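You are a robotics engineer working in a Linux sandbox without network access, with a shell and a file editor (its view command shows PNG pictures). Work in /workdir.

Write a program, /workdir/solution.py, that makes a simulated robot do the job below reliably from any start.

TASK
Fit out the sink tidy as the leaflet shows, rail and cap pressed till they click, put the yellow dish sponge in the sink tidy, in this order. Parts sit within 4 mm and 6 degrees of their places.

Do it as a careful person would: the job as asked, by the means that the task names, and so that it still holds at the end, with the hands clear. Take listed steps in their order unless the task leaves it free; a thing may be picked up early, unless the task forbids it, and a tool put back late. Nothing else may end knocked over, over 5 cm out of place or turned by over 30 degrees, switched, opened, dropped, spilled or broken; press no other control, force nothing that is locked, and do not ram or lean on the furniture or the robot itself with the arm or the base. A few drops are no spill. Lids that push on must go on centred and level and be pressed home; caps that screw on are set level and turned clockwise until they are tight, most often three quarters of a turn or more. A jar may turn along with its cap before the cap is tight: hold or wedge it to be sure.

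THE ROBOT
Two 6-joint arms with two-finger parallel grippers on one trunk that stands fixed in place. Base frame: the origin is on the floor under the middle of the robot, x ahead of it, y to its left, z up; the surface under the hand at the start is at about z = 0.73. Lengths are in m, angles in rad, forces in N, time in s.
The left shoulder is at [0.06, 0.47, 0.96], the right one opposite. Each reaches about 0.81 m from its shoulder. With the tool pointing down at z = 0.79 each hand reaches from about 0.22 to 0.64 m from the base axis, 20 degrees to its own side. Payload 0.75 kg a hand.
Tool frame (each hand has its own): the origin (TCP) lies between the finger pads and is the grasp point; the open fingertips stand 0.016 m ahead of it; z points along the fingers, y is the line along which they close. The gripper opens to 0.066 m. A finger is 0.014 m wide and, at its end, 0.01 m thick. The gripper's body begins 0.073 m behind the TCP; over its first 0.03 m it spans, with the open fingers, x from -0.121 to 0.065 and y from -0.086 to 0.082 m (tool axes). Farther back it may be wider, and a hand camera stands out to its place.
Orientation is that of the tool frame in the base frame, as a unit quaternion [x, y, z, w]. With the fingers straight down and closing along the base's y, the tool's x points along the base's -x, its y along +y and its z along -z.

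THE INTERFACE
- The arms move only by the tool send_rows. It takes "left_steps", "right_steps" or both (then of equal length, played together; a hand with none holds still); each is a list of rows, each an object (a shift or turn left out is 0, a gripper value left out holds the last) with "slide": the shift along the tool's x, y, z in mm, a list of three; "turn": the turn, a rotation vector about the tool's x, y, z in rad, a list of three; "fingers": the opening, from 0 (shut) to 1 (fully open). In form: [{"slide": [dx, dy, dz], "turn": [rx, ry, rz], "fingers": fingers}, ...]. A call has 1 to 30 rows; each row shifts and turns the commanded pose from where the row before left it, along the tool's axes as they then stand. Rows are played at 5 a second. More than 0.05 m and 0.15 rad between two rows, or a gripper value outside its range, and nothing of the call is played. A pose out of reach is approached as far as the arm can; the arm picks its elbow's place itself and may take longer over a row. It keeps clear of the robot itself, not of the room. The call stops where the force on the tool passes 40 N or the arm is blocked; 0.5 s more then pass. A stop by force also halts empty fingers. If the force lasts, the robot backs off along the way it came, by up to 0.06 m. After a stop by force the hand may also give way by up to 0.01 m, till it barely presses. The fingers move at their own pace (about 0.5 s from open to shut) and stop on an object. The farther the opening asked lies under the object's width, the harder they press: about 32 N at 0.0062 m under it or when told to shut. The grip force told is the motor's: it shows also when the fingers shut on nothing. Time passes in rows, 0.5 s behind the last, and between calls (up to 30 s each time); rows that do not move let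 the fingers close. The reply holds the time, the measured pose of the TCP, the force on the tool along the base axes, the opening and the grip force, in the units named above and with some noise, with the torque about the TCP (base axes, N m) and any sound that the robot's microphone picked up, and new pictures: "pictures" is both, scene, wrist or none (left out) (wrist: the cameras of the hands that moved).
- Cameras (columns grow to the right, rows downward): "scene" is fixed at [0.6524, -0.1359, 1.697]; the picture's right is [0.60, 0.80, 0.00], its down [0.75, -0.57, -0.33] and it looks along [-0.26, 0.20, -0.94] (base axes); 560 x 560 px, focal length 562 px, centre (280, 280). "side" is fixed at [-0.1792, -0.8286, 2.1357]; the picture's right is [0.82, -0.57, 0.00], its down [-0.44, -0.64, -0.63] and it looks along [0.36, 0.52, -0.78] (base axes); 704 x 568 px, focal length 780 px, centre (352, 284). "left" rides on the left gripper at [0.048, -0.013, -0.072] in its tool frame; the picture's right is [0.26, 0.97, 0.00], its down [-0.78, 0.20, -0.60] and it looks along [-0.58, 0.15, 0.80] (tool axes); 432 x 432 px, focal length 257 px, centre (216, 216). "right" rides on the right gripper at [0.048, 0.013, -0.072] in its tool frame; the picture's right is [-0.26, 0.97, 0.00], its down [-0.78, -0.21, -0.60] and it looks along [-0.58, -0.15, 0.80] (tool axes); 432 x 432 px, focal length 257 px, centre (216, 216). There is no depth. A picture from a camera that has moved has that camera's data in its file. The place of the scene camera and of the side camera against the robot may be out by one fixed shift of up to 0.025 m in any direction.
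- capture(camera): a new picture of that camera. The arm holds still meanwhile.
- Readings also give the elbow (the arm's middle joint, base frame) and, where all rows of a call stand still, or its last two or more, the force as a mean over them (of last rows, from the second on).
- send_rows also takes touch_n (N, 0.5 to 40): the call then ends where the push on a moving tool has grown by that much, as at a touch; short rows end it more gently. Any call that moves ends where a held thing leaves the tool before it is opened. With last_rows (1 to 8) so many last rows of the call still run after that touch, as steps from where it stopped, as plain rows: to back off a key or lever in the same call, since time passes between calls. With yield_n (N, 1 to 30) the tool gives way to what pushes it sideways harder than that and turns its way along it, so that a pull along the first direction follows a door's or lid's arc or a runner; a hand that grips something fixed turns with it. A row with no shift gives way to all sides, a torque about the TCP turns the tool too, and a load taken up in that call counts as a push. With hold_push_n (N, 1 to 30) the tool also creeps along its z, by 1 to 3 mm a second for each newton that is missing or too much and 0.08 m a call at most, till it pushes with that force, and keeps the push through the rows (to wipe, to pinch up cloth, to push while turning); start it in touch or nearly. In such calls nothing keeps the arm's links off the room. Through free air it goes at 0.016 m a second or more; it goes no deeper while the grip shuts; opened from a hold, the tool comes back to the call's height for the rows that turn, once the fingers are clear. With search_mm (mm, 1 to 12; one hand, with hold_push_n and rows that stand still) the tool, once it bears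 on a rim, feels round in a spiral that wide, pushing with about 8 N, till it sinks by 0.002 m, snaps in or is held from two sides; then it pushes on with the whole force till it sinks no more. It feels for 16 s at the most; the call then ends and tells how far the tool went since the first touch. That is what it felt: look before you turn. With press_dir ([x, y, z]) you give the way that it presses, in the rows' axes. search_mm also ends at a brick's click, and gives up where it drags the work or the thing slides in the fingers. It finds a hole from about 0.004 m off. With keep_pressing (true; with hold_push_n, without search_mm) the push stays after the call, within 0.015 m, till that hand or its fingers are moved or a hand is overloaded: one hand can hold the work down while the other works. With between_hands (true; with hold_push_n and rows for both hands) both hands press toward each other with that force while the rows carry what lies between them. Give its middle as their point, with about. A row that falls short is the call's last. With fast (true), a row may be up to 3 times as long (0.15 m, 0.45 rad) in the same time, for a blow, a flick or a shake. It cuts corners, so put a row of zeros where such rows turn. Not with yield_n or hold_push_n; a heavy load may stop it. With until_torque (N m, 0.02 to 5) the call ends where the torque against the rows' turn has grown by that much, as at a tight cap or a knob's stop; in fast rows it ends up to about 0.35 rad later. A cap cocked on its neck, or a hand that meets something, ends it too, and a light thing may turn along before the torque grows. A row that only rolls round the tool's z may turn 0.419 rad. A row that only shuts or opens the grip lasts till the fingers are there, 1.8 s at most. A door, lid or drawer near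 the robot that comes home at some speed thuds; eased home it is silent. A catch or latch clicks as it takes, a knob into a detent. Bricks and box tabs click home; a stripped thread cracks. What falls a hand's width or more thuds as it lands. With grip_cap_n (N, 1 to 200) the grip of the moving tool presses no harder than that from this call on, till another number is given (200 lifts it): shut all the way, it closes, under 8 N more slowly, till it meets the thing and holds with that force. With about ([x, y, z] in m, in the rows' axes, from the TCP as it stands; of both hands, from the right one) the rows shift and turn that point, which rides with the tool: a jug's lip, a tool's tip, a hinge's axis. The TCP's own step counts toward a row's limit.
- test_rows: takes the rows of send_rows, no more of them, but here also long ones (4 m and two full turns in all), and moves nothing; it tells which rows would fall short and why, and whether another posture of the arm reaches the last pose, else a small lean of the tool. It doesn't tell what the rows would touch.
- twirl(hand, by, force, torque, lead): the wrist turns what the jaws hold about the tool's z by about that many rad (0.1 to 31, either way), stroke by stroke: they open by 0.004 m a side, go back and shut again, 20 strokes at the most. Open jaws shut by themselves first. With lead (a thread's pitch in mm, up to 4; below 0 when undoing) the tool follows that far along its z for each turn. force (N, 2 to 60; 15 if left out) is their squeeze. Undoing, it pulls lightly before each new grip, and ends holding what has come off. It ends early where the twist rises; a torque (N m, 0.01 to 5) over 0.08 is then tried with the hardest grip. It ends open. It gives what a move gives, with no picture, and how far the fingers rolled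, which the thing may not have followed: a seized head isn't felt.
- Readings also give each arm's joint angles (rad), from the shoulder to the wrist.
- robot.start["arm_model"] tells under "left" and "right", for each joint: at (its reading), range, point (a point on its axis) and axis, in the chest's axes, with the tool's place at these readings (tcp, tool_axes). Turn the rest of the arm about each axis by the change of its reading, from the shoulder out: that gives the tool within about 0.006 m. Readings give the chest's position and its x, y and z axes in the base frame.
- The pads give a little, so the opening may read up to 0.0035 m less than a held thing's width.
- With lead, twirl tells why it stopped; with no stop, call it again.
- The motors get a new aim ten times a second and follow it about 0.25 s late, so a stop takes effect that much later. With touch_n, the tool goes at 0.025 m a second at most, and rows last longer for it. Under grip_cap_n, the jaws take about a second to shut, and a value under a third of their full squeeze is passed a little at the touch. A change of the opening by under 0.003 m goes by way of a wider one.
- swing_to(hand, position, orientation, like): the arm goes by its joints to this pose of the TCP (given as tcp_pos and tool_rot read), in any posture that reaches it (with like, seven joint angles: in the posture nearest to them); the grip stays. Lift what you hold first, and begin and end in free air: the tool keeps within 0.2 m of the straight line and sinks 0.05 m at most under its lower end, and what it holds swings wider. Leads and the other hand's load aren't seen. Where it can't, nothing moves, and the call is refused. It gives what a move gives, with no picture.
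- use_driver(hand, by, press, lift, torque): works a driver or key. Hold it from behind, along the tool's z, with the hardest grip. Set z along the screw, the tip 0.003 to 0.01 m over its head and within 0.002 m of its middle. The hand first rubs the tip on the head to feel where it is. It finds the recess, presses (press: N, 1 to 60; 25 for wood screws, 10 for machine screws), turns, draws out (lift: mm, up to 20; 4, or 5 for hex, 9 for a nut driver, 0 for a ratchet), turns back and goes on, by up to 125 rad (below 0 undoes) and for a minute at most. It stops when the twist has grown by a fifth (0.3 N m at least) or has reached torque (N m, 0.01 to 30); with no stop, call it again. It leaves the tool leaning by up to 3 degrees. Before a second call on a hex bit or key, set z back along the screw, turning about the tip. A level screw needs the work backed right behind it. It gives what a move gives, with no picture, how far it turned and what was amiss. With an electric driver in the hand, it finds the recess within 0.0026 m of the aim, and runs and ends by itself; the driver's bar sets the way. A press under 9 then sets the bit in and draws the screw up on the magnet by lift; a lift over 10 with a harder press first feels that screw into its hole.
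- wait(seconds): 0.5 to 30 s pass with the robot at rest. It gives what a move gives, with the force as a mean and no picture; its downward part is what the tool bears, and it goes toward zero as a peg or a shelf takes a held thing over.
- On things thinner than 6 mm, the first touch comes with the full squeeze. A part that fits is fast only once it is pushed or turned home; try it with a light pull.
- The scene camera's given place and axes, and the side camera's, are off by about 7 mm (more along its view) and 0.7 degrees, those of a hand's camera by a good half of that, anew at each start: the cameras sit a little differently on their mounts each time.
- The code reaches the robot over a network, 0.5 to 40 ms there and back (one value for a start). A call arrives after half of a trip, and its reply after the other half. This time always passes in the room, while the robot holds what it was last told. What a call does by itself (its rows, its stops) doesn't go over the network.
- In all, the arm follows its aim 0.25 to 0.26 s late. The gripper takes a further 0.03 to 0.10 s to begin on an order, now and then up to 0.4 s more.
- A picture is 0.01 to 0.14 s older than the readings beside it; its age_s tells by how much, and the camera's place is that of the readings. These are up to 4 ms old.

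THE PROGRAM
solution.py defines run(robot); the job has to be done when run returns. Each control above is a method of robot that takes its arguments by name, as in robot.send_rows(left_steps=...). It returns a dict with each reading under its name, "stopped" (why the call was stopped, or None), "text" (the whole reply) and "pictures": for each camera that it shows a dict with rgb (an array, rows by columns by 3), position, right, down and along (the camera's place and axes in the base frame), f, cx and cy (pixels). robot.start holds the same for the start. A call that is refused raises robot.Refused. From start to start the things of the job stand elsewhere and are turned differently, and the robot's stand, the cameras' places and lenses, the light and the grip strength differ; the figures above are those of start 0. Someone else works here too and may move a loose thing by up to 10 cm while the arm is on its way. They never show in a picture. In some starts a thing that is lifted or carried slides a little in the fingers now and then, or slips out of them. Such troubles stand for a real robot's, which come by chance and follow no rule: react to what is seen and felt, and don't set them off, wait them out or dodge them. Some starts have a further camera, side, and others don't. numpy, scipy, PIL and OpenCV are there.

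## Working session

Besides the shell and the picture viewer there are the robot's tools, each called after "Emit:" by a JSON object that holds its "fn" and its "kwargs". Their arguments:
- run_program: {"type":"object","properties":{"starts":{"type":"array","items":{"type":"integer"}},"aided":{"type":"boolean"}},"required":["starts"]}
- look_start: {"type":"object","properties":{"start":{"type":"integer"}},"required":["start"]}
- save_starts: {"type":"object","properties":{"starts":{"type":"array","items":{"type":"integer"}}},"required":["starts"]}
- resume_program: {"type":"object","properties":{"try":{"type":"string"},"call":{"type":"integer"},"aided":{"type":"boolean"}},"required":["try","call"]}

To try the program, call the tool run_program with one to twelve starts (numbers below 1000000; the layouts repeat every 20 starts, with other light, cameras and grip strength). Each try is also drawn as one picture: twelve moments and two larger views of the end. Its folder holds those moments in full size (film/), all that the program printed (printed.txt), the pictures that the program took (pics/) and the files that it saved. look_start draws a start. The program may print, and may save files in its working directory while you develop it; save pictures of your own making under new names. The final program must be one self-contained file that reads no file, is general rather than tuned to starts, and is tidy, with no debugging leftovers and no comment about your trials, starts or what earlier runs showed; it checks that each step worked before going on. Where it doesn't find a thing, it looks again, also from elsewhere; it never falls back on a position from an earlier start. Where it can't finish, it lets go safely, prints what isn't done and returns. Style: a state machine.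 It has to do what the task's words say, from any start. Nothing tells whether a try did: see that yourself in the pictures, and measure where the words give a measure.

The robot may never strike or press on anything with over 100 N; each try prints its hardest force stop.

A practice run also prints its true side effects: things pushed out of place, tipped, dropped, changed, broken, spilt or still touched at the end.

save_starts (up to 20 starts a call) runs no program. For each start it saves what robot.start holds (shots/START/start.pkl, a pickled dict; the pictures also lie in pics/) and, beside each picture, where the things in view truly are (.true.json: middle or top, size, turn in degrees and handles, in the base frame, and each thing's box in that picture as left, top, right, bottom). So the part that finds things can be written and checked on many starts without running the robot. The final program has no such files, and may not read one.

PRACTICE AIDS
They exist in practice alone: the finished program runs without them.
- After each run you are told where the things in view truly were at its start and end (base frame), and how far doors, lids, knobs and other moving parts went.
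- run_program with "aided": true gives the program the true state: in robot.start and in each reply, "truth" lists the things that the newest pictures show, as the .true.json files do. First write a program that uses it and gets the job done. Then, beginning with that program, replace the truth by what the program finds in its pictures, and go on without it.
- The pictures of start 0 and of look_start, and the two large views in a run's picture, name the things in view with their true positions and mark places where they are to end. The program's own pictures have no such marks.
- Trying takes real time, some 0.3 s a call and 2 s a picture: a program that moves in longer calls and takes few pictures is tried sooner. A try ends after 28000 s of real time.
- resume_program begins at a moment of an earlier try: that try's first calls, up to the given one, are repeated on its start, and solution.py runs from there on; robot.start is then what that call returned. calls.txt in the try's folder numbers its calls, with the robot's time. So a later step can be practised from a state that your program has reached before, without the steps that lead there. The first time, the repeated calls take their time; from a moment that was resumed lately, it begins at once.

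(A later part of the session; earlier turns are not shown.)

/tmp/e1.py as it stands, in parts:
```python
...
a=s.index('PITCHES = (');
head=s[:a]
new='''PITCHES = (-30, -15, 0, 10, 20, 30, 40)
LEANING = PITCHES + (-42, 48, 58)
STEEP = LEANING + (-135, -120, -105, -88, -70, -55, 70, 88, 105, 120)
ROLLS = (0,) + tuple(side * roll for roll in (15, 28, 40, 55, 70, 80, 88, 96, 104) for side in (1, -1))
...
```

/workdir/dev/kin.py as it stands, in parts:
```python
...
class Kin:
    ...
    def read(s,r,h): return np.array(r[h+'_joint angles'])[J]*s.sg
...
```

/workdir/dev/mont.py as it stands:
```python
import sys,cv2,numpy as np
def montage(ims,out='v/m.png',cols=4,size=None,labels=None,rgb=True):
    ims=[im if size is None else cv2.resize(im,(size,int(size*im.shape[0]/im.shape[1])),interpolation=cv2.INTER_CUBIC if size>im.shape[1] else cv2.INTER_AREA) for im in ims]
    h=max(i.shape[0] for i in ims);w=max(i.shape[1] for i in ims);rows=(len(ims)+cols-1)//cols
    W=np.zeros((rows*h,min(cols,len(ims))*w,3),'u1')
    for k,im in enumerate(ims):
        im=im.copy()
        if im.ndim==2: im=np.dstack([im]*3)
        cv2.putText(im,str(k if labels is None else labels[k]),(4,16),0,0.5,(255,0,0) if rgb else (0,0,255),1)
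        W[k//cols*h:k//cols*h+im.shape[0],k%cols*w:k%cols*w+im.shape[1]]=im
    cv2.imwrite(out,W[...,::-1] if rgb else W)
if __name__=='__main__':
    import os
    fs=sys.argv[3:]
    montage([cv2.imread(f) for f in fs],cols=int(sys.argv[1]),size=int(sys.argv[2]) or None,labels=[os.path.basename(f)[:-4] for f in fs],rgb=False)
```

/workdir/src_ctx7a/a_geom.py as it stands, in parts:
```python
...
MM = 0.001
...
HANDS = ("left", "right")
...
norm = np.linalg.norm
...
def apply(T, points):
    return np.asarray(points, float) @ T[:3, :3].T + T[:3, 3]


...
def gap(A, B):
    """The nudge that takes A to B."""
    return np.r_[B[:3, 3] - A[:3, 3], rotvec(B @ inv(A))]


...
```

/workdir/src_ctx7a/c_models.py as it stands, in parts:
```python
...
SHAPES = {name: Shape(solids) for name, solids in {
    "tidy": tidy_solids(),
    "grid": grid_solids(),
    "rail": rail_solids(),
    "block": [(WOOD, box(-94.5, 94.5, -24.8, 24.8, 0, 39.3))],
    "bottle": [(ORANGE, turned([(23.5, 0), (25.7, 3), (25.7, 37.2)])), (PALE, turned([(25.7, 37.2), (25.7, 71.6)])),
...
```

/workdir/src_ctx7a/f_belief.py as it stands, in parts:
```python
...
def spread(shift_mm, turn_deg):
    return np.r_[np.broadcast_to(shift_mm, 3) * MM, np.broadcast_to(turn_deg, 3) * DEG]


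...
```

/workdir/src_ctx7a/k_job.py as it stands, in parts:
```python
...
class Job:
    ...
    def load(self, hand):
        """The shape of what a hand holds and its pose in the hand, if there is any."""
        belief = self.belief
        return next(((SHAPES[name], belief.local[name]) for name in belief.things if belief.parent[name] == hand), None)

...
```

```bash
cd /workdir && ./lg 022_start17 238 302; cat dev/l3.py; cat dev/c2.py
```

```text
238   support tidy 100/84 block 71/100 rail 53/96 sponge 22/100 grid 40/92 bottle 28/57 brush 14/92 cap 28/100
238   refind bottle 0 28 0.57
238   refind bottle 0.12 33 0.58
238   look#43 scene bottle [-1.4 0.6 1.7] 0 cap [-2.0 0.6 1.3] 0
240 direct brush 6.75 right
240 detour [0.320 -0.180] 3.28 3.81
240 STATE approach brush right
245   support tidy 100/84 block 65/100 rail 56/94 sponge 22/100 grid 38/100 bottle 29/62 brush 78/99 cap 28/100
245   look#44 right scene brush [-2.3 2.4 -0.2] 0
245 STATE line_up brush right
248   arrive [-0.9 0.3 -3.8] [-0.005 0.190 0.534]
251   arrive [0.9 0.1 -1.4] [-0.346 -0.079 0.017]
254   support tidy 100/84 block 59/100 rail 58/93 sponge 22/100 grid 38/100 bottle 30/56 brush 86/99 cap 28/100
254   support tidy 100/84 block 59/100 rail 58/93 sponge 22/100 grid 38/100 bottle 30/56 brush 8/87 cap 28/100
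254   refind bottle 0 30 0.60
254   refind bottle 0.12 32 0.59
254   support brush 78/100
254   look#45 right scene brush [-2.3 2.4 -0.2] 0
254 STATE take brush right
257   support brush 97/90
257   look#46 right brush [-2.3 2.4 -0.2] 0
257 before shut [-1.5 -0.6 0.0 -0.6 -0.4 0.1] open 57.40
258 width 36.20
258 STATE lift brush right
262   support tidy 100/85 block 65/100 rail 58/93 sponge 22/100 grid 38/100 bottle 31/61 brush 75/89 cap 27/100
262   support tidy 100/85 block 65/100 rail 58/93 sponge 22/100 grid 38/100 bottle 31/61 brush 1/100 cap 27/100
262   refind bottle 0 31 0.61
262   refind bottle 0.12 32 0.62
262   support brush 72/87
262   look#47 right scene brush [-1.8 3.5 0.3] 0
262 STATE carry brush right
263 STOPPED stopped in row 10 (right hand): the held thing left the tool; the commanded pose is now the measured one
263 TEXT stopped in row 10 (right hand) the held thing left the tool; the commanded pose is now the measured one
263 STATE recover brush right
263 SLIP brush [0.599 -0.244 0.876]
265 STATE seek brush right
270   support tidy 100/83 block 71/100 rail 57/92 sponge 22/100 grid 38/100 bottle 31/61 cap 27/100
270   refind bottle 0 31 0.65
270   refind bottle 0.12 32 0.59
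270   guess brush tidy None 0.90 [0.095 -0.031 0.005] 0.00 12 0.00
270   guess brush None scene 0.80 [0.654 -0.219 0.756] 95.00 20 1.00
270   support tidy 126/86 block 92/100 rail 113/89 sponge 28/98 grid 58/96 bottle 47/94 cap 46/100 brush 7/100
270   look#48 scene left right brush [-1.3 2.9 -1.3] 0
270 STATE calibrate brush right
270 STATE inspect brush right
270 watch right 1.49
275   support tidy 100/82 block 71/100 rail 57/94 sponge 29/100 grid 40/95 bottle 32/50 cap 27/100
275   support tidy 100/82 block 71/100 rail 57/94 sponge 29/100 grid 40/95 bottle 32/50 cap 27/100
275   refind bottle 0 32 0.50
275   refind bottle 0.12 33 0.58
275   support
275   guess brush tidy None 0.90 [0.095 -0.031 0.005] 0.00 12 0.00
275   guess brush None right 0.90 [0.650 -0.218 0.756] 95.00 55 0.94
275   guess brush None right 0.85 [0.656 -0.192 0.756] 95.00 67 0.22
275   guess brush None right 0.83 [0.617 -0.232 0.756] 95.00 73 0.20
275   look#49 scene right brush [-1.4 3.2 0.1] 0
275 STATE inspect brush right
275 STATE choose brush right
278   support tidy 100/80 block 71/100 rail 57/94 sponge 29/100 grid 40/95 bottle 32/50 cap 27/100 brush 22/100
278   refind bottle 0 32 0.50
278   refind bottle 0.12 33 0.55
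278   look#50 scene brush [-1.5 3.3 0.0] 0
280 direct brush inf None
280 detour [0.320 -0.180] 12.33 12.88
280 STATE approach brush right
285   support tidy 100/82 block 71/100 rail 57/94 sponge 22/100 grid 40/95 bottle 32/53 cap 27/100 brush 87/97
285   support tidy 100/82 block 71/100 rail 57/94 sponge 22/100 grid 40/95 bottle 32/53 cap 27/100 brush 21/100
285   refind bottle 0 32 0.53
285   refind bottle 0.12 32 0.53
285   support brush 65/96
285   look#51 right scene brush [-1.4 3.3 -0.3] 0
285 STATE line_up brush right
288   arrive [3.9 2.7 -3.0] [0.035 -0.065 -0.121]
291   arrive [1.5 0.6 -2.4] [0.005 -0.017 0.317]
294   support tidy 100/82 block 71/100 rail 57/92 sponge 22/100 grid 40/95 bottle 32/56 cap 27/100 brush 100/97
294   support tidy 100/82 block 71/100 rail 57/92 sponge 22/100 grid 40/95 bottle 32/56 cap 27/100 brush 14/100
294   refind bottle 0 32 0.53
294   refind bottle 0.12 33 0.58
294   support brush 81/97
294   look#52 right scene brush [-1.3 3.2 -0.4] 0
294 STATE take brush right
294 STATE retreat brush right
295 STATE choose brush right
298   support tidy 100/81 block 71/100 rail 57/94 sponge 22/100 grid 40/95 bottle 33/51 cap 27/100 brush 23/95
298   refind bottle 0 33 0.52
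298   refind bottle 0.12 33 0.52
298   look#53 scene brush [-1.2 3.3 -0.4] 0
300 direct brush inf None
300 STATE choose brush right
# l3.py run:look:cam ... whole pictures
exec(open("/workdir/dev/lib.py").read())
ims=[];lab=[]
for a in sys.argv[1:]:
    r,k,c=a.split(':');B,V,d=load_look(r,int(k))
    for v in V:
        if v.name[0] in c: outlines(B,v,B.trackable());ims.append(draw(v,2));lab.append(a)
montage(ims,cols=min(3,len(ims)),size=1500//min(3,max(2,len(ims))),labels=lab)
# c2.py run a b : raw calls
import sys,pickle,glob,numpy as np
np.set_printoptions(precision=3,suppress=True,linewidth=200)
C=pickle.load(open(glob.glob('/workdir/runs/%s*'%sys.argv[1])[0]+'/calls.pkl','rb'))
for n in range(int(sys.argv[2]),int(sys.argv[3])+1):
    k,kw,r=C[n-1]
    hand=[h for h in('left','right') if h+'_steps' in kw]
    if not hand: print(n,k,kw if k!='capture' else kw['camera'],r.get('heard',''));continue
    h=hand[0];rows=kw[h+'_steps']
    print(n,'t=%.1f'%r['time_s'],h,len(rows),'rows',[round(float(np.linalg.norm(x.get('slide',[0]))),1) for x in rows] if len(sys.argv)>4 else '','tcp',np.array(r[h+'_tcp_pos']),'F',r[h+'_wrist_force'],'w',r[h+'_width'],r[h+'_gripper_force'],r.get('heard',''),(r['stopped'] or '')[:50])
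```

```bash
cd /workdir && ./py dev/l3.py 022_start34:18:r 022_start34:19:rs 022_start34:20:rl 022_start34:22:l; cat dev/th.py; ./py dev/th.py 'cloth rail' 022_start34 | head -30
```

```text
# th.py 'true name' runs : true centre over time
import sys,pickle,glob,numpy as np
for r in sys.argv[2:]:
  for d in sorted(glob.glob('/workdir/runs/%s*'%r)):
    st={}
    for l in open(d+'/log.txt'):
        w=l.split()
        if len(w)>4 and w[2]=='STATE': st[int(w[0])]=w[3][:5]+':'+w[4][:3]
    last=None;out=[];cur=''
    for n,(k,kw,rep) in enumerate(pickle.load(open(d+'/calls.pkl','rb'))):
        tr=rep.get('truth');cur=st.get(n,cur)
        for t in (tr['things'] if isinstance(tr,dict) and 'things' in tr else tr or []):
            if t['name']==sys.argv[1] and 'centre' in t:
                c=(*np.round(np.array(t['centre'])*1e3).astype(int).tolist(),int(t['yaw']))
                if c!=last: out.append('%d %s %s'%(n+1,cur,str(c).replace(' ','')))
                last=c
    print(d.split('/')[-1],' | '.join(out[-14:]))
022_start34 360 aim:rai (331,-29,849,-94) | 361 aim:rai (334,-28,843,-94) | 362 aim:rai (334,-29,832,-94) | 366 inser:rai (334,-28,820,-94) | 367 inser:rai (334,-29,798,-94) | 368 press:rai (331,-31,791,-95) | 369 press:rai (330,-31,791,-95) | 370 press:rai (333,-32,792,-94) | 374 withd:rai (383,-68,780,-83) | 375 recov:rai (382,-68,778,-83) | 566 line_:rai (382,-68,777,-83) | 567 line_:rai (382,-68,778,-83) | 656 line_:rai (382,-68,777,-83) | 657 line_:rai (382,-68,778,-83)
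```

View /workdir/v/m.png

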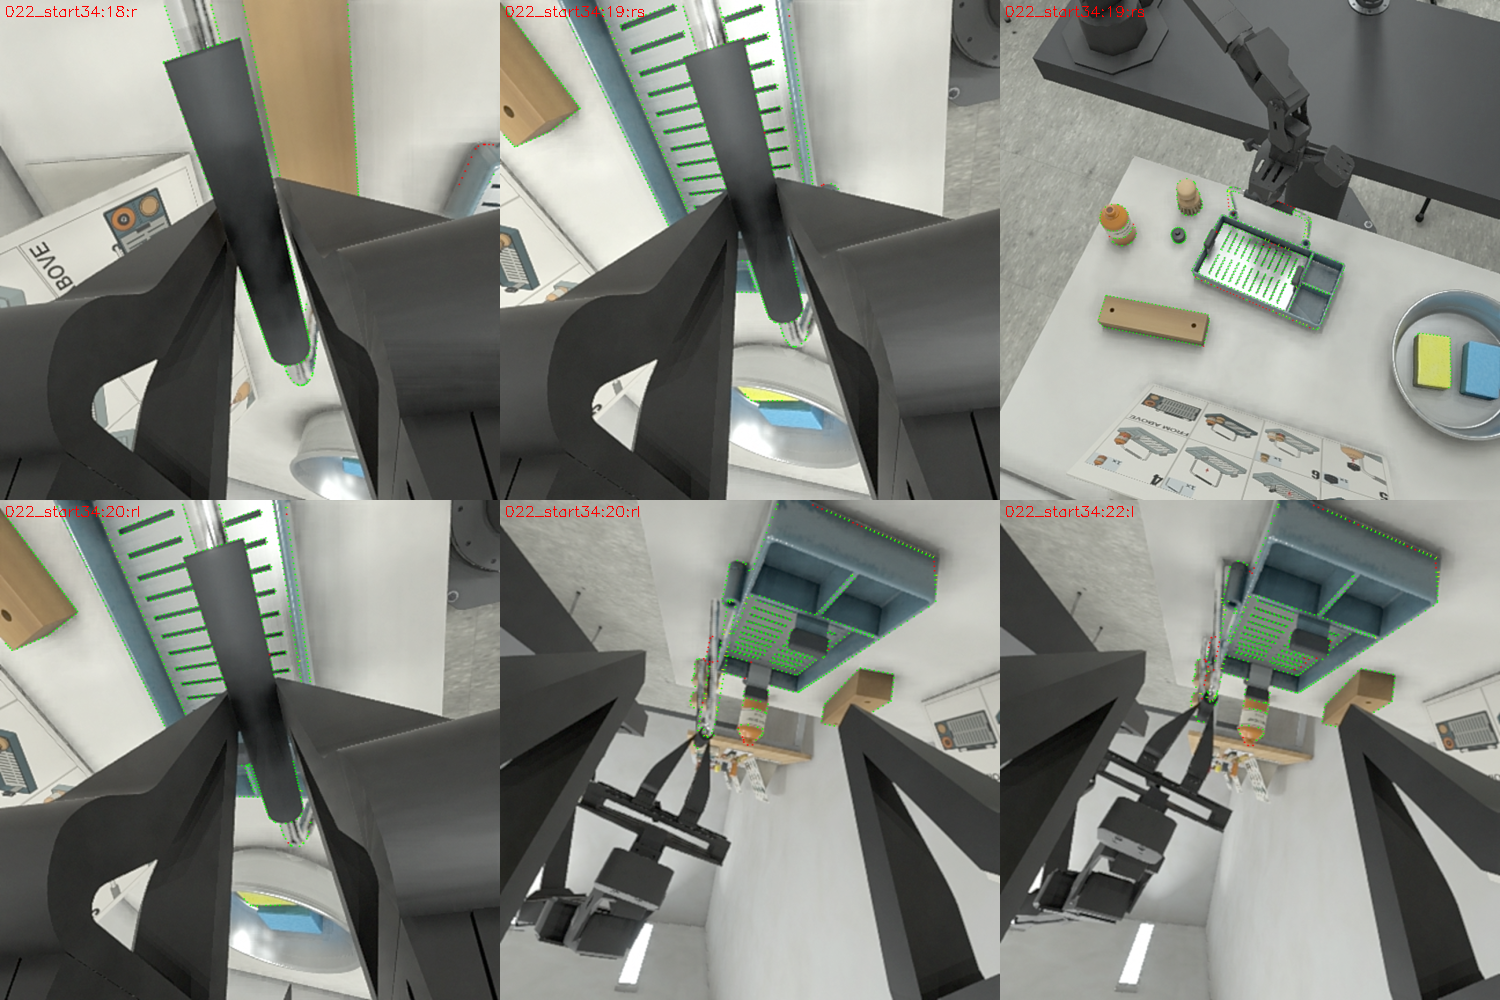

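```bash
cd /workdir && cat dev/l2.py dev/lib.py; ./py dev/l2.py 022_start34:20:l:rail 022_start34:22:l:rail 022_start34:19:s:rail 022_start34:23:s:rail; cat src/d_view.py
```

```text
# l2.py run:look:cam:name ... zoom on things
exec(open("/workdir/dev/lib.py").read())
ims=[];lab=[]
for a in sys.argv[1:]:
    r,k,c,n=a.split(':');B,V,d=load_look(r,int(k))
    for v in V:
        if v.name[0] in c: outlines(B,v);ims.append(crop(v,B.pose(n),SHAPES[n],420,1.15));lab.append('%s %s %s'%(r[-7:],k,v.name))
montage(ims,cols=4,labels=lab)
import sys,pickle,json,glob,os,time
sys.path.insert(0,'/workdir/dev')
for f in sorted(glob.glob('/workdir/src/*.py')): exec(compile(open(f).read(),f,'exec'))
from mont import montage
np.set_printoptions(precision=2,suppress=True,linewidth=200)
def truth(s):
    T={};sp={}
    for f in glob.glob(f'/workdir/shots/{s%20}/pics/*.true.json'):
        for t in json.load(open(f))['things']:
            if 'centre' in t and 'yaw' in t: T[t['name']]=on_table(*t['centre'][:2],t['yaw']*DEG)
            if 'corners' in t:
                c=np.array(t['corners']);d=max([c[1]-c[0],c[2]-c[1]],key=norm);sp[t['centre'][1]]=on_table(*t['centre'][:2],np.arctan2(d[1],d[0]))@shift(0,0,.004)
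    R=dict(tidy=T['sink tidy']@shift(0,-.008,0),grid=T['drain grid'],bottle=T['soap bottle'],cap=T['soap cap'],brush=T['pot brush'],rail=T['cloth rail']@shift(0,0,.008),block=T['cloth rail'],sponge=sp[min(sp)])

    if 'steel bowl' in T: R['bowl']=T['steel bowl']
    if 'leaflet' in T: R['leaflet']=T['leaflet']@pose(rz(np.pi/2))@shift(-.0965,0,0)
    return R
def shot(s): return pickle.load(open(f'/workdir/shots/{s}/start.pkl','rb'))
def wire(im,v,shape,T,z,col=(0,255,0)):
    P=v.project(apply(T,shape.points));d=v.depth(apply(T,shape.points))
    for a,b in shape.edges:
        if min(d[a],d[b])>.02: cv2.line(im,tuple(np.int32((P[a]+.5)*z)),tuple(np.int32((P[b]+.5)*z)),col,1,cv2.LINE_AA)
def draw(v,z=2,gam=.7):
    im=cv2.resize(np.uint8(255*(v.rgb/255.)**gam),None,fx=z,fy=z,interpolation=cv2.INTER_CUBIC)
    for o in getattr(v,'outlines',{}).values():
        for p,q,w in zip(o.pixel,o.target,o.quality):
            P=lambda p:tuple(np.int32(((p+.5)*z-.5)*8))
            if w>0: cv2.line(im,P(p),P(q),(255,255,0),1,cv2.LINE_AA,3)
            cv2.circle(im,P(p),7,(0,255,0) if w>0 else (255,0,0),-1,cv2.LINE_AA,3)
    return im
def parked(s):
    log=pickle.load(open('/workdir/runs/%s_start%d/log.pkl'%('011' if s<10 else '012',s),'rb'))
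    return log[0],log[3],{c:p for r in log[4:] for c,p in r['pictures'].items()}
def crop(v,T,shape,size=420,pad=1.25,gam=.8):
    c=v.project(apply(T,shape.middle));r=max(12,shape.radius*v.f/v.depth(apply(T,shape.middle))*pad);z=size/(2*r)
    M=np.array([[z,0,size/2-z*c[0]],[0,z,size/2-z*c[1]]])
    im=cv2.warpAffine(np.uint8(255*np.clip(v.rgb/v.white*.75,0,1)**gam),M,(size,size),flags=cv2.INTER_CUBIC)
    P=lambda p:tuple(np.int32(np.clip(M@np.r_[p,1],-1e4,1e4)*8))
    for o in getattr(v,'outlines',{}).values():
        for p,q,w,d in zip(o.pixel,o.target,o.quality,o.offset):
            if w>0: cv2.line(im,P(p),P(q),(255,255,0),1,cv2.LINE_AA,3)
            cv2.circle(im,P(p),12,(255,0,0) if w==0 else (0,255,0) if abs(d)<1.2 else (255,255,0),-1,cv2.LINE_AA,3)
    return im
def note(*a): print(*a)
def rundir(r): return sorted(glob.glob('/workdir/runs/%s*'%r))[0]
def load_look(r,k,when='after'):
    d=pickle.load(open(rundir(r)+'/look%03d.pkl'%k,'rb'));B=Belief.__new__(Belief);B.restore(d[when]);V=[]
    for x in d['views']:
        v=View.__new__(View);vars(v).update(x);V.append(v)
        if when=='before': v.T=B.pose(v.name+' camera')
    return B,V,d
def outlines(B,v,names=None,reach=2.5):
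    sc=B.scene(v);v.outlines={}
    for k in names or [n for n in B.things if n not in('stand','leaflet')]:
        o=Outline(v,list(sc.values()),list(sc).index(k))
        if len(o.pixel)>5: v.outlines[k]=o.match(v,reach)
def zoom(v,p,r,size=400,gam=.8,dots=True):
    class S: middle=np.zeros(3);radius=r
    if not dots:
        keep=getattr(v,'outlines',{});v.outlines={};im=crop(v,shift(p),S,size,1,gam);v.outlines=keep;return im
    return crop(v,shift(p),S,size,1,gam)
# ---------------------------------------------------------------- pictures

def ramp(x, low, high):
    return np.clip((x - low) / (high - low), 0, 1)


def coldness(colour):
    return (colour[..., 2] - colour[..., 0]) / (colour[..., 2] + colour[..., 0] + 0.12)


def looks_like(colour):
    """How well white-balanced colours fit each material, from 0 to 1."""
    light, cold = colour[..., 1], coldness(colour)
    blue, warm = ramp(cold, 0.04, 0.11), ramp(-cold, 0.05, 0.14)
    pale = (1 - blue) * (1 - warm) * ramp(light, 0.3, 0.45)
    black = ramp(light, 0.52, 0.36) * (1 - warm) * ramp(cold, 0.16, 0.09)
    fits = {BLUE: blue, RIM: blue, ORANGE: warm, WOOD: warm, YELLOW: warm, BRISTLE: ramp(-cold, 0.02, 0.08),
            BLACK: black, FINGER: black, SLOT: 1 - warm, HOLE: 1 - warm,
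            PALE: pale, STEEL: np.maximum(pale, 0.5 * blue), INK: ramp(light, 0.85, 0.65)}
    return np.stack([fits.get(material, np.ones_like(light)) for material in range(MASK + 1)], -1)


class View:
    """One picture, with the place of its camera as the robot gave it."""

    def __init__(self, name, picture):
        self.name = name
        self.given = pose(np.array([picture[k] for k in ("right", "down", "along")]).T, picture["position"])
        self.given[:3, :3] = rot(rotvec(self.given))
        self.T = self.given.copy()
        self.f, self.centre = picture["f"], np.array([picture["cx"], picture["cy"]]) - 0.5
        self.rgb = picture["rgb"]
        self.size = np.array(self.rgb.shape[1::-1])
        self.white = self.table_colour()

    def table_colour(self):
        """The colour of the bare table, or failing that of the pale parts of the picture."""
        pixels = np.mgrid[0:self.size[0]:6, 0:self.size[1]:6].reshape(2, -1).T
        colours = self.rgb[pixels[:, 1], pixels[:, 0]].astype(float)
        spots = self.on_plane(pixels, TABLE_Z)
        pale = (np.ptp(colours, axis=1) < 0.26 * colours.max(1)) & (colours[:, 1] > 0.6 * np.percentile(colours[:, 1], 93))
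        table = pale & (abs(spots[:, 0] - 0.48) < 0.24) & (abs(spots[:, 1]) < 0.45)
        colours = colours[table if table.sum() > 150 else pale if pale.any() else slice(None)]
        return np.median(colours[colours[:, 1] >= np.percentile(colours[:, 1], 35)], axis=0) + 1

    def project(self, points):
        local = (np.asarray(points) - self.T[:3, 3]) @ self.T[:3, :3]
        return local[..., :2] / np.maximum(local[..., 2:], 1e-3) * self.f + self.centre

    def depth(self, points):
        return (np.asarray(points) - self.T[:3, 3]) @ self.T[:3, 2]

    def rays(self, pixels):
        flat = (np.asarray(pixels, float) - self.centre) / self.f
        return np.concatenate([flat, np.ones_like(flat[..., :1])], -1) @ self.T[:3, :3].T

    def on_plane(self, pixels, z):
        rays = self.rays(pixels)
        return self.T[:3, 3] + rays * (z - self.T[2, 3]) / np.minimum(rays[..., 2:], -1e-3)

    def inside(self, pixels, margin=0):
        return np.all((pixels >= margin) & (pixels <= self.size - 1 - margin), axis=-1)

    def sample(self, pixels):
        """White-balanced colours at the pixels."""
        return np.stack([map_coordinates(self.rgb[..., c], [pixels[..., 1], pixels[..., 0]], "f4", order=1, mode="nearest")
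                         for c in range(3)], -1) / self.white

    def cast(self, scene, pixels):
        """Depth, scene entry and material seen at the pixels; scene lists (shape, pose)."""
        rays = self.rays(pixels)
        depth, which, material = np.full(len(rays), np.inf), np.full(len(rays), -1), np.zeros(len(rays), int)
        for k, (shape, T) in enumerate(scene):
            d, solid = shape.cast(apply(inv(T), self.T[:3, 3]), rays @ T[:3, :3])
            hit = d < depth
            depth[hit], which[hit], material[hit] = d[hit], k, shape.material[solid[hit]]
        return depth, which, material


class Outline:
    """Points on the visible outlines of one shape in one view, and the picture's edges that match them."""

    def __init__(self, view, scene, k):
        shape, T = scene[k]
        facing = shape.faces @ np.r_[apply(inv(T), view.T[:3, 3]), 1] > 0
        index = np.flatnonzero((facing[:, 0] != facing[:, 1]) & (shape.material[shape.owner] != MASK))
        ends = apply(T, shape.points[shape.edges[index]])
        depth = view.depth(ends)
        index, ends = index[depth.min(1) > 0.015], ends[depth.min(1) > 0.015]
        length = np.minimum(norm(np.diff(view.project(ends), axis=1)[:, 0], axis=1), 1000)
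        spacing = np.clip(length.sum() / 40, 2, 4)
        marks = np.arange(spacing / 2, length.sum(), spacing)
        e = np.searchsorted(np.cumsum(length), marks)
        self.edge, self.along = index[e], (np.cumsum(length)[e] - marks) / length[e]
        corners = shape.points[shape.edges[self.edge]]
        self.local = corners[:, 0] + self.along[:, None] * (corners[:, 1] - corners[:, 0])
        points = apply(T, self.local)
        self.pixel = view.project(points)
        tangent = np.diff(view.project(ends[e]), axis=1)[:, 0]
        self.normal = tangent[:, ::-1] * [1, -1] / (norm(tangent, axis=1)[:, None] + 1e-9)
        inward = view.project(points + 0.01 * (apply(T, shape.centres[shape.owner[self.edge]]) - points)) - self.pixel
        self.normal *= np.where((inward * self.normal).sum(1) > 0, -1, 1)[:, None]
        self.inner = shape.material[shape.owner[self.edge]]
        self.plain = ~np.isin(self.inner, (BRISTLE, STEEL)) & ((self.inner != BLUE) | (self.local[:, 2] > 0.012))
        self.keep(view.inside(self.pixel, 3))
        n, depth = len(self.edge), view.depth(apply(T, self.local))
        d, which, material = view.cast(scene, np.vstack([self.pixel + s * self.normal for s in (-0.4, 0.4, 2, -2)]))
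        d, which, material = d.reshape(4, n), which.reshape(4, n), material.reshape(4, n)
        self.outer = material[1]
        seen = (which[0] == k) & (material[0] == self.inner) & (d[1] > depth - 0.004)
        seen &= (which[3] == k) | (d[3] > depth)
        self.keep(seen & (material[1] == material[2]) & contrasts(self.inner, self.outer))

    def keep(self, chosen):
        for key, value in vars(self).items():
            setattr(self, key, value[chosen])

    def match(self, view, reach):
        """Looks up to reach pixels to both sides of each point for an edge with the right colours."""
        steps = np.arange(-np.ceil(reach) - 2.5, np.ceil(reach) + 2.6, 0.5)
        line = self.pixel[:, None] + steps[:, None] * self.normal[:, None]
        side = (self.normal[:, ::-1] * [1, -1])[:, None]
        colour = sum(view.sample(line + s * side) for s in (-1, 0, 1)) / 3
        n, rows = len(steps), np.arange(len(self.pixel))
        change = colour[:, 5:n - 3] - colour[:, 3:n - 5]
        light = change.mean(2)
        strength = np.sqrt(light ** 2 + 4 * ((change - light[..., None]) ** 2).mean(2))
        fits = looks_like(colour)
        inner, outer = fits[rows, :, self.inner], fits[rows, :, self.outer]
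        glossy = (self.inner == BLACK) & (self.outer == ORANGE)
        inner[glossy] = ramp(-coldness(colour[glossy]), 0.4, 0.25)
        fit = np.maximum(inner[:, :n - 8], inner[:, 1:n - 7]) * np.maximum(outer[:, 8:], outer[:, 7:-1])
        own = np.isin(self.inner, COLOURED) & (self.outer == NOTHING)
        fit[own] *= (1 - np.minimum(inner[own, 8:], inner[own, 7:-1])) * ramp(colour[own, 8:, 1], 0.2, 0.33)
        darker = np.isin(self.inner, (BLACK, FINGER, SLOT, HOLE))
        fit[darker] *= light[darker] > 0
        fit[self.inner == RIM] *= light[self.inner == RIM] < 0
        peak = (strength[:, 1:-1] >= strength[:, :-2]) & (strength[:, 1:-1] > strength[:, 2:])
        quality = peak * fit[:, 1:-1] * np.sqrt(ramp(strength[:, 1:-1], 0.015, 0.2)) * view.inside(line[:, 5:-5], 2)
        best = (quality * np.exp(-0.5 * (steps[5:-5] / (0.7 * reach)) ** 2)).argmax(1)
        a, b, c = (strength[rows, best + j] for j in range(3))
        self.offset = steps[best + 5] + 0.25 * (a - c) / np.minimum(a - 2 * b + c, -1e-9) * peak[rows, best]
        self.quality = np.where(quality[rows, best] > 0.2, quality[rows, best], 0)
        self.target = self.pixel + self.offset[:, None] * self.normal
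        return self

    def agreed(self):
        """For each plainly visible point, whether the picture has its edge there; of the slots, all alike, few count."""
        counted = self.plain & ((self.inner != SLOT) | (np.arange(len(self.inner)) % 11 == 0))
        return ((self.quality > 0) & (abs(self.offset) < 1.2))[counted]


WARM = (ORANGE, WOOD, YELLOW, BRISTLE)
COLOURED = WARM + (BLUE, BLACK, FINGER)


def contrasts(inner, outer):
    """Whether an outline between these two materials shows in a picture."""
    return ~((inner == outer) | np.isin(outer, (FINGER, MASK)) | np.isin(inner, WARM) & np.isin(outer, WARM)
             | (inner == PALE) & (outer == NOTHING) | (inner == FINGER) & (outer == BLACK)
             | (inner == RIM) & (outer != BLUE) | (inner == BLUE) & np.isin(outer, (RIM, HOLE)))
```

View /workdir/v/m.png

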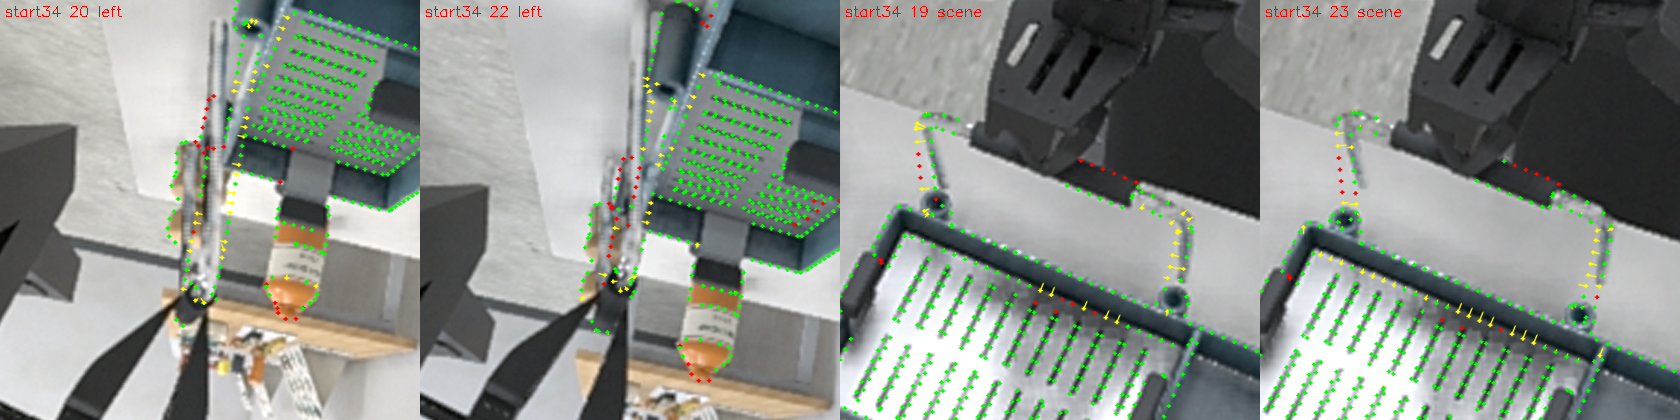

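```bash
cd /workdir && cat > dev/slide.py <<'E'
# slide.py runs : in-hand change of held things between looks (believed), with the true tilt
exec(open("/workdir/dev/lib.py").read())
for r in sys.argv[1:]:
  for d in sorted(glob.glob('/workdir/runs/%s*'%r)):
    last=None
    for f in sorted(glob.glob(d+'/look*.pkl')):
        x=pickle.load(open(f,'rb'));a=x['after'];n=x['step']
        if n in a['things'] and a['parent'][n] in HANDS:
            L=a['local'][n]
            if last is not None and last[0]==n:
                g=gap(last[1],L)/spread(1,1);c=(apply(L,SHAPES[n].middle)-apply(last[1],SHAPES[n].middle))/MM
                if norm(c)>2.5 or norm(g[3:])>3: print(d.split('/')[-1],f[-7:-4],n,c,g[3:])
            last=(n,L)
        else: last=None
E
./py dev/slide.py 018 019 020 021 022
python3 - <<'E'
import pickle
C=pickle.load(open('/workdir/runs/022_start34/calls.pkl','rb'))
for n in list(range(96,122)):
    k,kw,rep=C[n];tr=rep.get('truth')
    for t in (tr['things'] if isinstance(tr,dict) and 'things' in tr else tr or []):
        if t['name']=='cloth rail': print(n+1,k,t['centre'],t['size'],t['yaw'],t['tilt'],t['foot_top_z'],rep['right_tcp_pos'],rep['right_width'])
E
```

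```text
018_start2 011 grid [-2.   -0.11  6.74] [0.35 0.33 0.1 ]
018_start2 030 bottle [0.33 0.04 3.77] [-0.04 -0.57  0.04]
018_start2 040 cap [-0.87 -0.09  2.49] [ 0.54 -4.42  1.33]
019_start10 015 rail [1.09 0.18 2.69] [ 0.23 -0.18  0.27]
019_start12 015 rail [-0.88  0.11  2.69] [0.04 0.07 0.15]
019_start15 034 cap [ 0.42  0.05 -0.49] [ 0.29  3.48 -0.12]
019_start17 015 rail [ 6.92 -0.03 16.79] [ 0.23  1.74 -0.09]
019_start17 033 rail [-10.09   0.22   1.63] [  0.27 -10.8   -0.17]
019_start17 034 rail [-2.75 -0.01  1.7 ] [-0.14 -2.9   0.38]
019_start17 038 rail [-12.06  -0.1    2.11] [ -0.27 -12.81  -0.93]
019_start8 006 grid [ 1.34 -0.15  4.2 ] [-0.01 -0.24 -0.14]
019_start8 044 brush [ 0.66 -0.    3.02] [-0.13 -0.49  0.08]
019_start9 034 cap [ 0.83  0.08 -0.87] [-0.18  4.57 -0.06]
020_start12 017 rail [-1.17  0.31  2.81] [-0.01  0.09  0.13]
020_start6 018 rail [-0.04 -0.3   4.4 ] [ 0.01  0.53 -0.16]
020_start6 035 cap [0.63 0.15 3.07] [ 0.52 -1.31  0.07]
020_start6 048 brush [1.07 0.33 7.97] [ 0.43 -0.12  0.45]
021_start17 011 grid [-0.86 -0.07  4.71] [0.34 0.11 0.02]
021_start17 068 sponge [ 0.56 -0.53  2.56] [-0.09 -1.93 -0.08]
021_start19 059 sponge [ 1.77 -1.04  0.23] [-2.8  -2.91  2.01]
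021_start22 051 brush [3.8  0.43 8.43] [-0.02 -0.11 -0.89]
021_start25 026 rail [-1.99 -1.43  2.89] [-0.08 -0.8   2.73]
021_start25 033 rail [-1.25  0.23  3.05] [-0.03  2.7  -0.04]
022_start17 010 grid [0.53 0.13 2.95] [-0.13  1.64  0.01]
022_start22 010 grid [-0.15 -0.1   3.95] [ 0.21 -1.57 -0.19]
022_start22 040 cap [0.82 0.04 3.55] [-0.07 -0.28 -0.09]
022_start22 050 brush [3.75 0.82 5.25] [ 0.16 -0.66  1.96]
022_start22 051 brush [ 2.89 -0.01  4.28] [ 0.79 -0.53  1.21]
022_start25 013 grid [3.13 0.17 6.57] [-0.33  3.43  0.06]
022_start25 045 cap [1.81 0.05 4.53] [ 0.02 -0.08  0.1 ]
022_start31 010 grid [ 0.9  -0.06  2.54] [ 0.   -0.17  0.06]
022_start31 020 rail [-0.17  0.03  3.29] [ 0.07 -0.14 -0.11]
022_start31 064 sponge [ 0.24 -1.02  1.54] [-0.18 -2.37  2.17]
022_start32 010 grid [-1.9   0.04  2.5 ] [-0.09 -1.05 -0.14]
022_start34 019 rail [-0.05  0.33 17.79] [-0.4   0.38  0.16]
97 send_rows [0.58, -0.164, 0.799] [0.161, 0.015, 0.123] -80.0 0 [0.738, 0.861] [0.5813, -0.1684, 0.8484] 0.0135
98 send_rows [0.578, -0.166, 0.844] [0.161, 0.015, 0.123] -81.0 0 [0.782, 0.905] [0.5791, -0.1696, 0.8932] 0.0135
99 wait [0.578, -0.166, 0.844] [0.161, 0.015, 0.123] -81.0 0 [0.783, 0.906] [0.5792, -0.1695, 0.8937] 0.0135Traceback (most recent call last):
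  File "<stdin>", line 6, in <module>
KeyError: 'right_tcp_pos'
```

```bash
cd /workdir && python3 - <<'E'
import pickle
C=pickle.load(open('/workdir/runs/022_start34/calls.pkl','rb'))
for n in list(range(96,135)):
    k,kw,rep=C[n];tr=rep.get('truth')
    for t in (tr['things'] if isinstance(tr,dict) and 'things' in tr else tr or []):
        if t['name']=='cloth rail' and k!='capture': print(n+1,k,t['centre'],t['size'],t['yaw'],t['tilt'],t['foot_top_z'],rep['right_tcp_pos'],rep['right_width'])
E
./lg 022_start34 374 500 support | head -120
```

```text
97 send_rows [0.58, -0.164, 0.799] [0.161, 0.015, 0.123] -80.0 0 [0.738, 0.861] [0.5813, -0.1684, 0.8484] 0.0135
98 send_rows [0.578, -0.166, 0.844] [0.161, 0.015, 0.123] -81.0 0 [0.782, 0.905] [0.5791, -0.1696, 0.8932] 0.0135
99 wait [0.578, -0.166, 0.844] [0.161, 0.015, 0.123] -81.0 0 [0.783, 0.906] [0.5792, -0.1695, 0.8937] 0.0135
102 send_rows [0.338, -0.03, 0.828] [0.161, 0.015, 0.123] -94.0 9 [0.766, 0.891] [0.3422, -0.036, 0.8935] 0.0135
103 wait [0.338, -0.03, 0.828] [0.161, 0.015, 0.123] -94.0 9 [0.766, 0.891] [0.3421, -0.0361, 0.8932] 0.0135
106 send_rows [0.337, -0.031, 0.826] [0.161, 0.015, 0.123] -94.0 9 [0.764, 0.888] [0.3415, -0.0371, 0.8908] 0.0135
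107 send_rows [0.337, -0.031, 0.825] [0.161, 0.015, 0.123] -94.0 9 [0.763, 0.888] [0.3415, -0.0372, 0.8903] 0.0135
108 wait [0.337, -0.031, 0.825] [0.161, 0.015, 0.123] -94.0 9 [0.763, 0.887] [0.3414, -0.0373, 0.8904] 0.0135
112 send_rows [0.331, -0.027, 0.846] [0.161, 0.015, 0.123] -94.0 8 [0.784, 0.908] [0.3335, -0.0327, 0.9109] 0.0135
113 send_rows [0.334, -0.028, 0.84] [0.161, 0.015, 0.123] -94.0 7 [0.778, 0.902] [0.336, -0.0339, 0.9053] 0.0135
114 send_rows [0.334, -0.028, 0.831] [0.161, 0.015, 0.123] -94.0 7 [0.769, 0.893] [0.3365, -0.0338, 0.8959] 0.0135
115 wait [0.334, -0.028, 0.831] [0.161, 0.015, 0.123] -94.0 7 [0.769, 0.893] [0.3365, -0.034, 0.8957] 0.0135
118 send_rows [0.335, -0.027, 0.82] [0.161, 0.015, 0.123] -94.0 7 [0.758, 0.883] [0.3375, -0.0334, 0.8849] 0.0135
119 send_rows [0.334, -0.026, 0.796] [0.161, 0.015, 0.123] -94.0 8 [0.733, 0.858] [0.3377, -0.0329, 0.8602] 0.0135
120 send_rows [0.331, -0.027, 0.791] [0.161, 0.015, 0.123] -94.0 9 [0.729, 0.853] [0.3358, -0.0338, 0.8557] 0.0135
121 send_rows [0.331, -0.028, 0.791] [0.161, 0.015, 0.123] -94.0 9 [0.729, 0.852] [0.3361, -0.034, 0.8556] 0.0135
122 send_rows [0.331, -0.028, 0.791] [0.161, 0.015, 0.123] -95.0 9 [0.729, 0.852] [0.3359, -0.034, 0.8557] 0.0135
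123 send_rows [0.33, -0.028, 0.791] [0.161, 0.015, 0.123] -95.0 9 [0.729, 0.853] [0.3353, -0.034, 0.8557] 0.0135
124 send_rows [0.333, -0.028, 0.791] [0.161, 0.015, 0.123] -94.0 9 [0.73, 0.853] [0.3378, -0.0343, 0.8557] 0.0135
125 wait [0.333, -0.028, 0.791] [0.161, 0.015, 0.123] -94.0 9 [0.73, 0.853] [0.3378, -0.0342, 0.8555] 0.0135
128 send_rows [0.333, -0.026, 0.841] [0.161, 0.015, 0.123] -94.0 9 [0.78, 0.903] [0.3371, -0.0321, 0.9058] 0.0135
129 send_rows [0.333, -0.025, 0.842] [0.161, 0.015, 0.123] -94.0 9 [0.78, 0.904] [0.3373, -0.0318, 0.9065] 0.0135
130 wait [0.333, -0.025, 0.843] [0.161, 0.015, 0.123] -94.0 9 [0.78, 0.905] [0.3374, -0.0317, 0.9069] 0.0135
134 send_rows [0.332, -0.023, 0.848] [0.161, 0.015, 0.123] -94.0 9 [0.785, 0.911] [0.3361, -0.03, 0.912] 0.0135
135 send_rows [0.333, -0.028, 0.839] [0.161, 0.015, 0.123] -95.0 8 [0.777, 0.901] [0.3371, -0.0347, 0.903] 0.0135
374 STOPPED stopped in row 13 (right hand): the held thing left the tool; the commanded pose is now the measured one
374 TEXT stopped in row 13 (right hand) the held thing left the tool; the commanded pose is now the measured one
374 STATE recover rail right
374 SLIP rail [0.339 -0.036 0.754]
376 STATE seek rail right
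382   guess rail None scene 0.97 [0.312 -0.077 0.734] 88.00 78 0.81
382   guess rail None scene 0.96 [0.330 -0.064 0.734] 70.00 68 0.79
382   guess rail None scene 0.95 [0.317 -0.075 0.771] 107.00 93 0.82
382   guess rail None scene 0.92 [0.538 -0.061 0.771] 107.00 96 0.48
382   guess rail None scene 0.91 [0.543 -0.070 0.734] 88.00 98 0.47
382   guess rail None scene 0.91 [0.547 -0.065 0.734] 70.00 96 0.46
382   guess rail block None 0.90 [0.000 0.000 0.008] 0.00 72 0.22
382   guess rail tidy None 0.90 [-0.031 0.074 0.007] 0.00 84 0.19
382   guess rail None scene 0.74 [0.296 0.252 0.734] 70.00 88 0.14
382   guess rail None scene 0.74 [0.277 0.268 0.771] 107.00 67 0.13
382   guess rail None scene 0.73 [0.273 0.264 0.734] 88.00 62 0.10
382   loose hands 0.87 0.86
382   refind rail 0 84 0.50
382   refind rail 0.12 83 0.50
382   look#53 scene left right rail [-5.7 -4.3 -32.3] -3
382 STATE calibrate rail right
382 STATE inspect rail right
383 watch right 0.90
388   guess rail block None 0.90 [0.000 0.000 0.008] 0.00 72 0.22
388   guess rail tidy None 0.90 [-0.031 0.074 0.007] 0.00 118 0.07
388   guess rail None scene 0.90 [0.332 -0.069 0.734] 70.00 255 0.26
388   guess rail None right 0.89 [0.322 -0.075 0.734] 88.00 285 0.32
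388   guess rail None right 0.87 [0.328 -0.078 0.771] 107.00 205 0.33
388   guess rail None scene 0.85 [0.312 -0.073 0.734] 88.00 306 0.28
388   guess rail None scene 0.85 [0.318 -0.075 0.771] 107.00 351 0.60
388   guess rail None right 0.84 [0.541 -0.029 0.771] 107.00 272 0.29
388   guess rail None scene 0.84 [0.543 -0.073 0.734] 88.00 279 0.33
388   guess rail None scene 0.84 [0.548 -0.057 0.734] 70.00 246 0.35
388   guess rail None scene 0.83 [0.538 -0.062 0.771] 107.00 317 0.28
388   guess rail None right 0.83 [0.548 -0.030 0.734] 88.00 249 0.36
388   guess rail None right 0.77 [0.534 -0.068 0.734] 70.00 278 0.33
388   guess rail None scene 0.75 [0.542 -0.045 0.734] 88.00 268 0.33
388   look#54 scene right
388 STATE inspect rail right
388 STATE choose rail right
391   look#55 scene rail [-5.5 -4.5 -32.3] -3
393 direct rail 16.97 right
393 STATE approach rail right
398   loose hands 0.60 0.62
398   refind rail 0 148 0.39
398   refind rail 0.12 160 0.47
398   look#56 right scene rail [-5.3 -4.7 -32.4] -3
398 STATE choose rail right
401   look#57 scene rail [-5.3 -4.8 -32.4] -3
403 direct rail 17.23 right
403 STATE approach rail right
408   loose hands 0.70 0.72
408   refind rail 0 138 0.47
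408   refind rail 0.12 137 0.61
408   look#58 right scene rail [-4.5 0.8 -32.2] -3
408 STATE line_up rail right
411   arrive [-4.9 4.6 -0.2] [-0.063 0.075 0.624]
414   arrive [-1.3 1.7 0.8] [0.108 0.016 -0.026]
417   arrive [-0.131 0.351 0.480] [0.040 -0.116 0.143]
420   refind rail 0 39 0.51
420   refind rail 0.12 34 0.82
420   loose hands 0.69 0.71
420   refind rail 0 147 0.40
420   refind rail 0.12 149 0.40
420   look#59 right scene rail [-5.3 -5.1 -32.2] -3
420 STATE retreat rail right
421 STATE choose rail right
424   look#60 scene rail [-5.1 -5.1 -32.2] -3
426 direct rail 16.95 right
426 STATE approach rail right
431   loose hands 0.66 0.69
431   refind rail 0 138 0.51
431   refind rail 0.12 144 0.45
431   look#61 right scene rail [-5.0 -5.2 -32.0] -4
431 STATE line_up rail right
434   arrive [1.2 1.4 0.4] [0.179 0.075 0.120]
437   arrive [-1.1 -1.1 -2.8] [-0.314 0.216 -0.183]
440   arrive [0.6 1.0 1.5] [-0.069 -0.358 0.155]
443   loose hands 0.66 0.66
443   refind rail 0 146 0.36
443   refind rail 0.12 142 0.35
443   look#62 right scene rail [-5.0 -5.1 -32.0] -3
443 STATE retreat rail right
444 STATE choose rail right
447   look#63 scene rail [-5.1 -5.0 -32.1] -3
449 direct rail 17.19 right
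449 STATE approach rail right
454   loose hands 0.71 0.71
454   refind rail 0 130 0.57
454   refind rail 0.12 137 0.46
454   look#64 right scene rail [-5.1 -5.0 -31.9] -4
454 STATE line_up rail right
457   arrive [-2.2 -2.5 -0.3] [0.085 0.269 -0.302]
460   arrive [0.2 0.3 2.1] [-0.049 -0.261 0.200]
463   loose hands 0.67 0.65
463   refind rail 0 152 0.45
463   refind rail 0.12 148 0.42
463   look#65 right scene rail [-5.2 -5.0 -31.9] -4
463 STATE retreat rail right
464 STATE choose rail right
467   look#66 scene rail [-5.2 -4.9 -31.9] -3
469 direct rail 17.04 right
469 STATE approach rail right
474   loose hands 0.67 0.67
474   refind rail 0 132 0.45
474   refind rail 0.12 138 0.53
474   look#67 right scene rail [-5.1 -5.1 -31.7] -4
474 STATE line_up rail right
477   arrive [-0.7 0.2 -1.9] [-0.195 0.356 0.198]
480   loose hands 0.61 0.62
480   refind rail 0 150 0.36
480   refind rail 0.12 151 0.37
480   look#68 right scene rail [-5.2 -5.0 -31.7] -4
480 STATE retreat rail right
481 STATE choose rail right
484   look#69 scene rail [-5.2 -4.9 -31.7] -3
486 direct rail 17.08 right
486 STATE approach rail right
491   loose hands 0.69 0.69
491   refind rail 0 130 0.45
```

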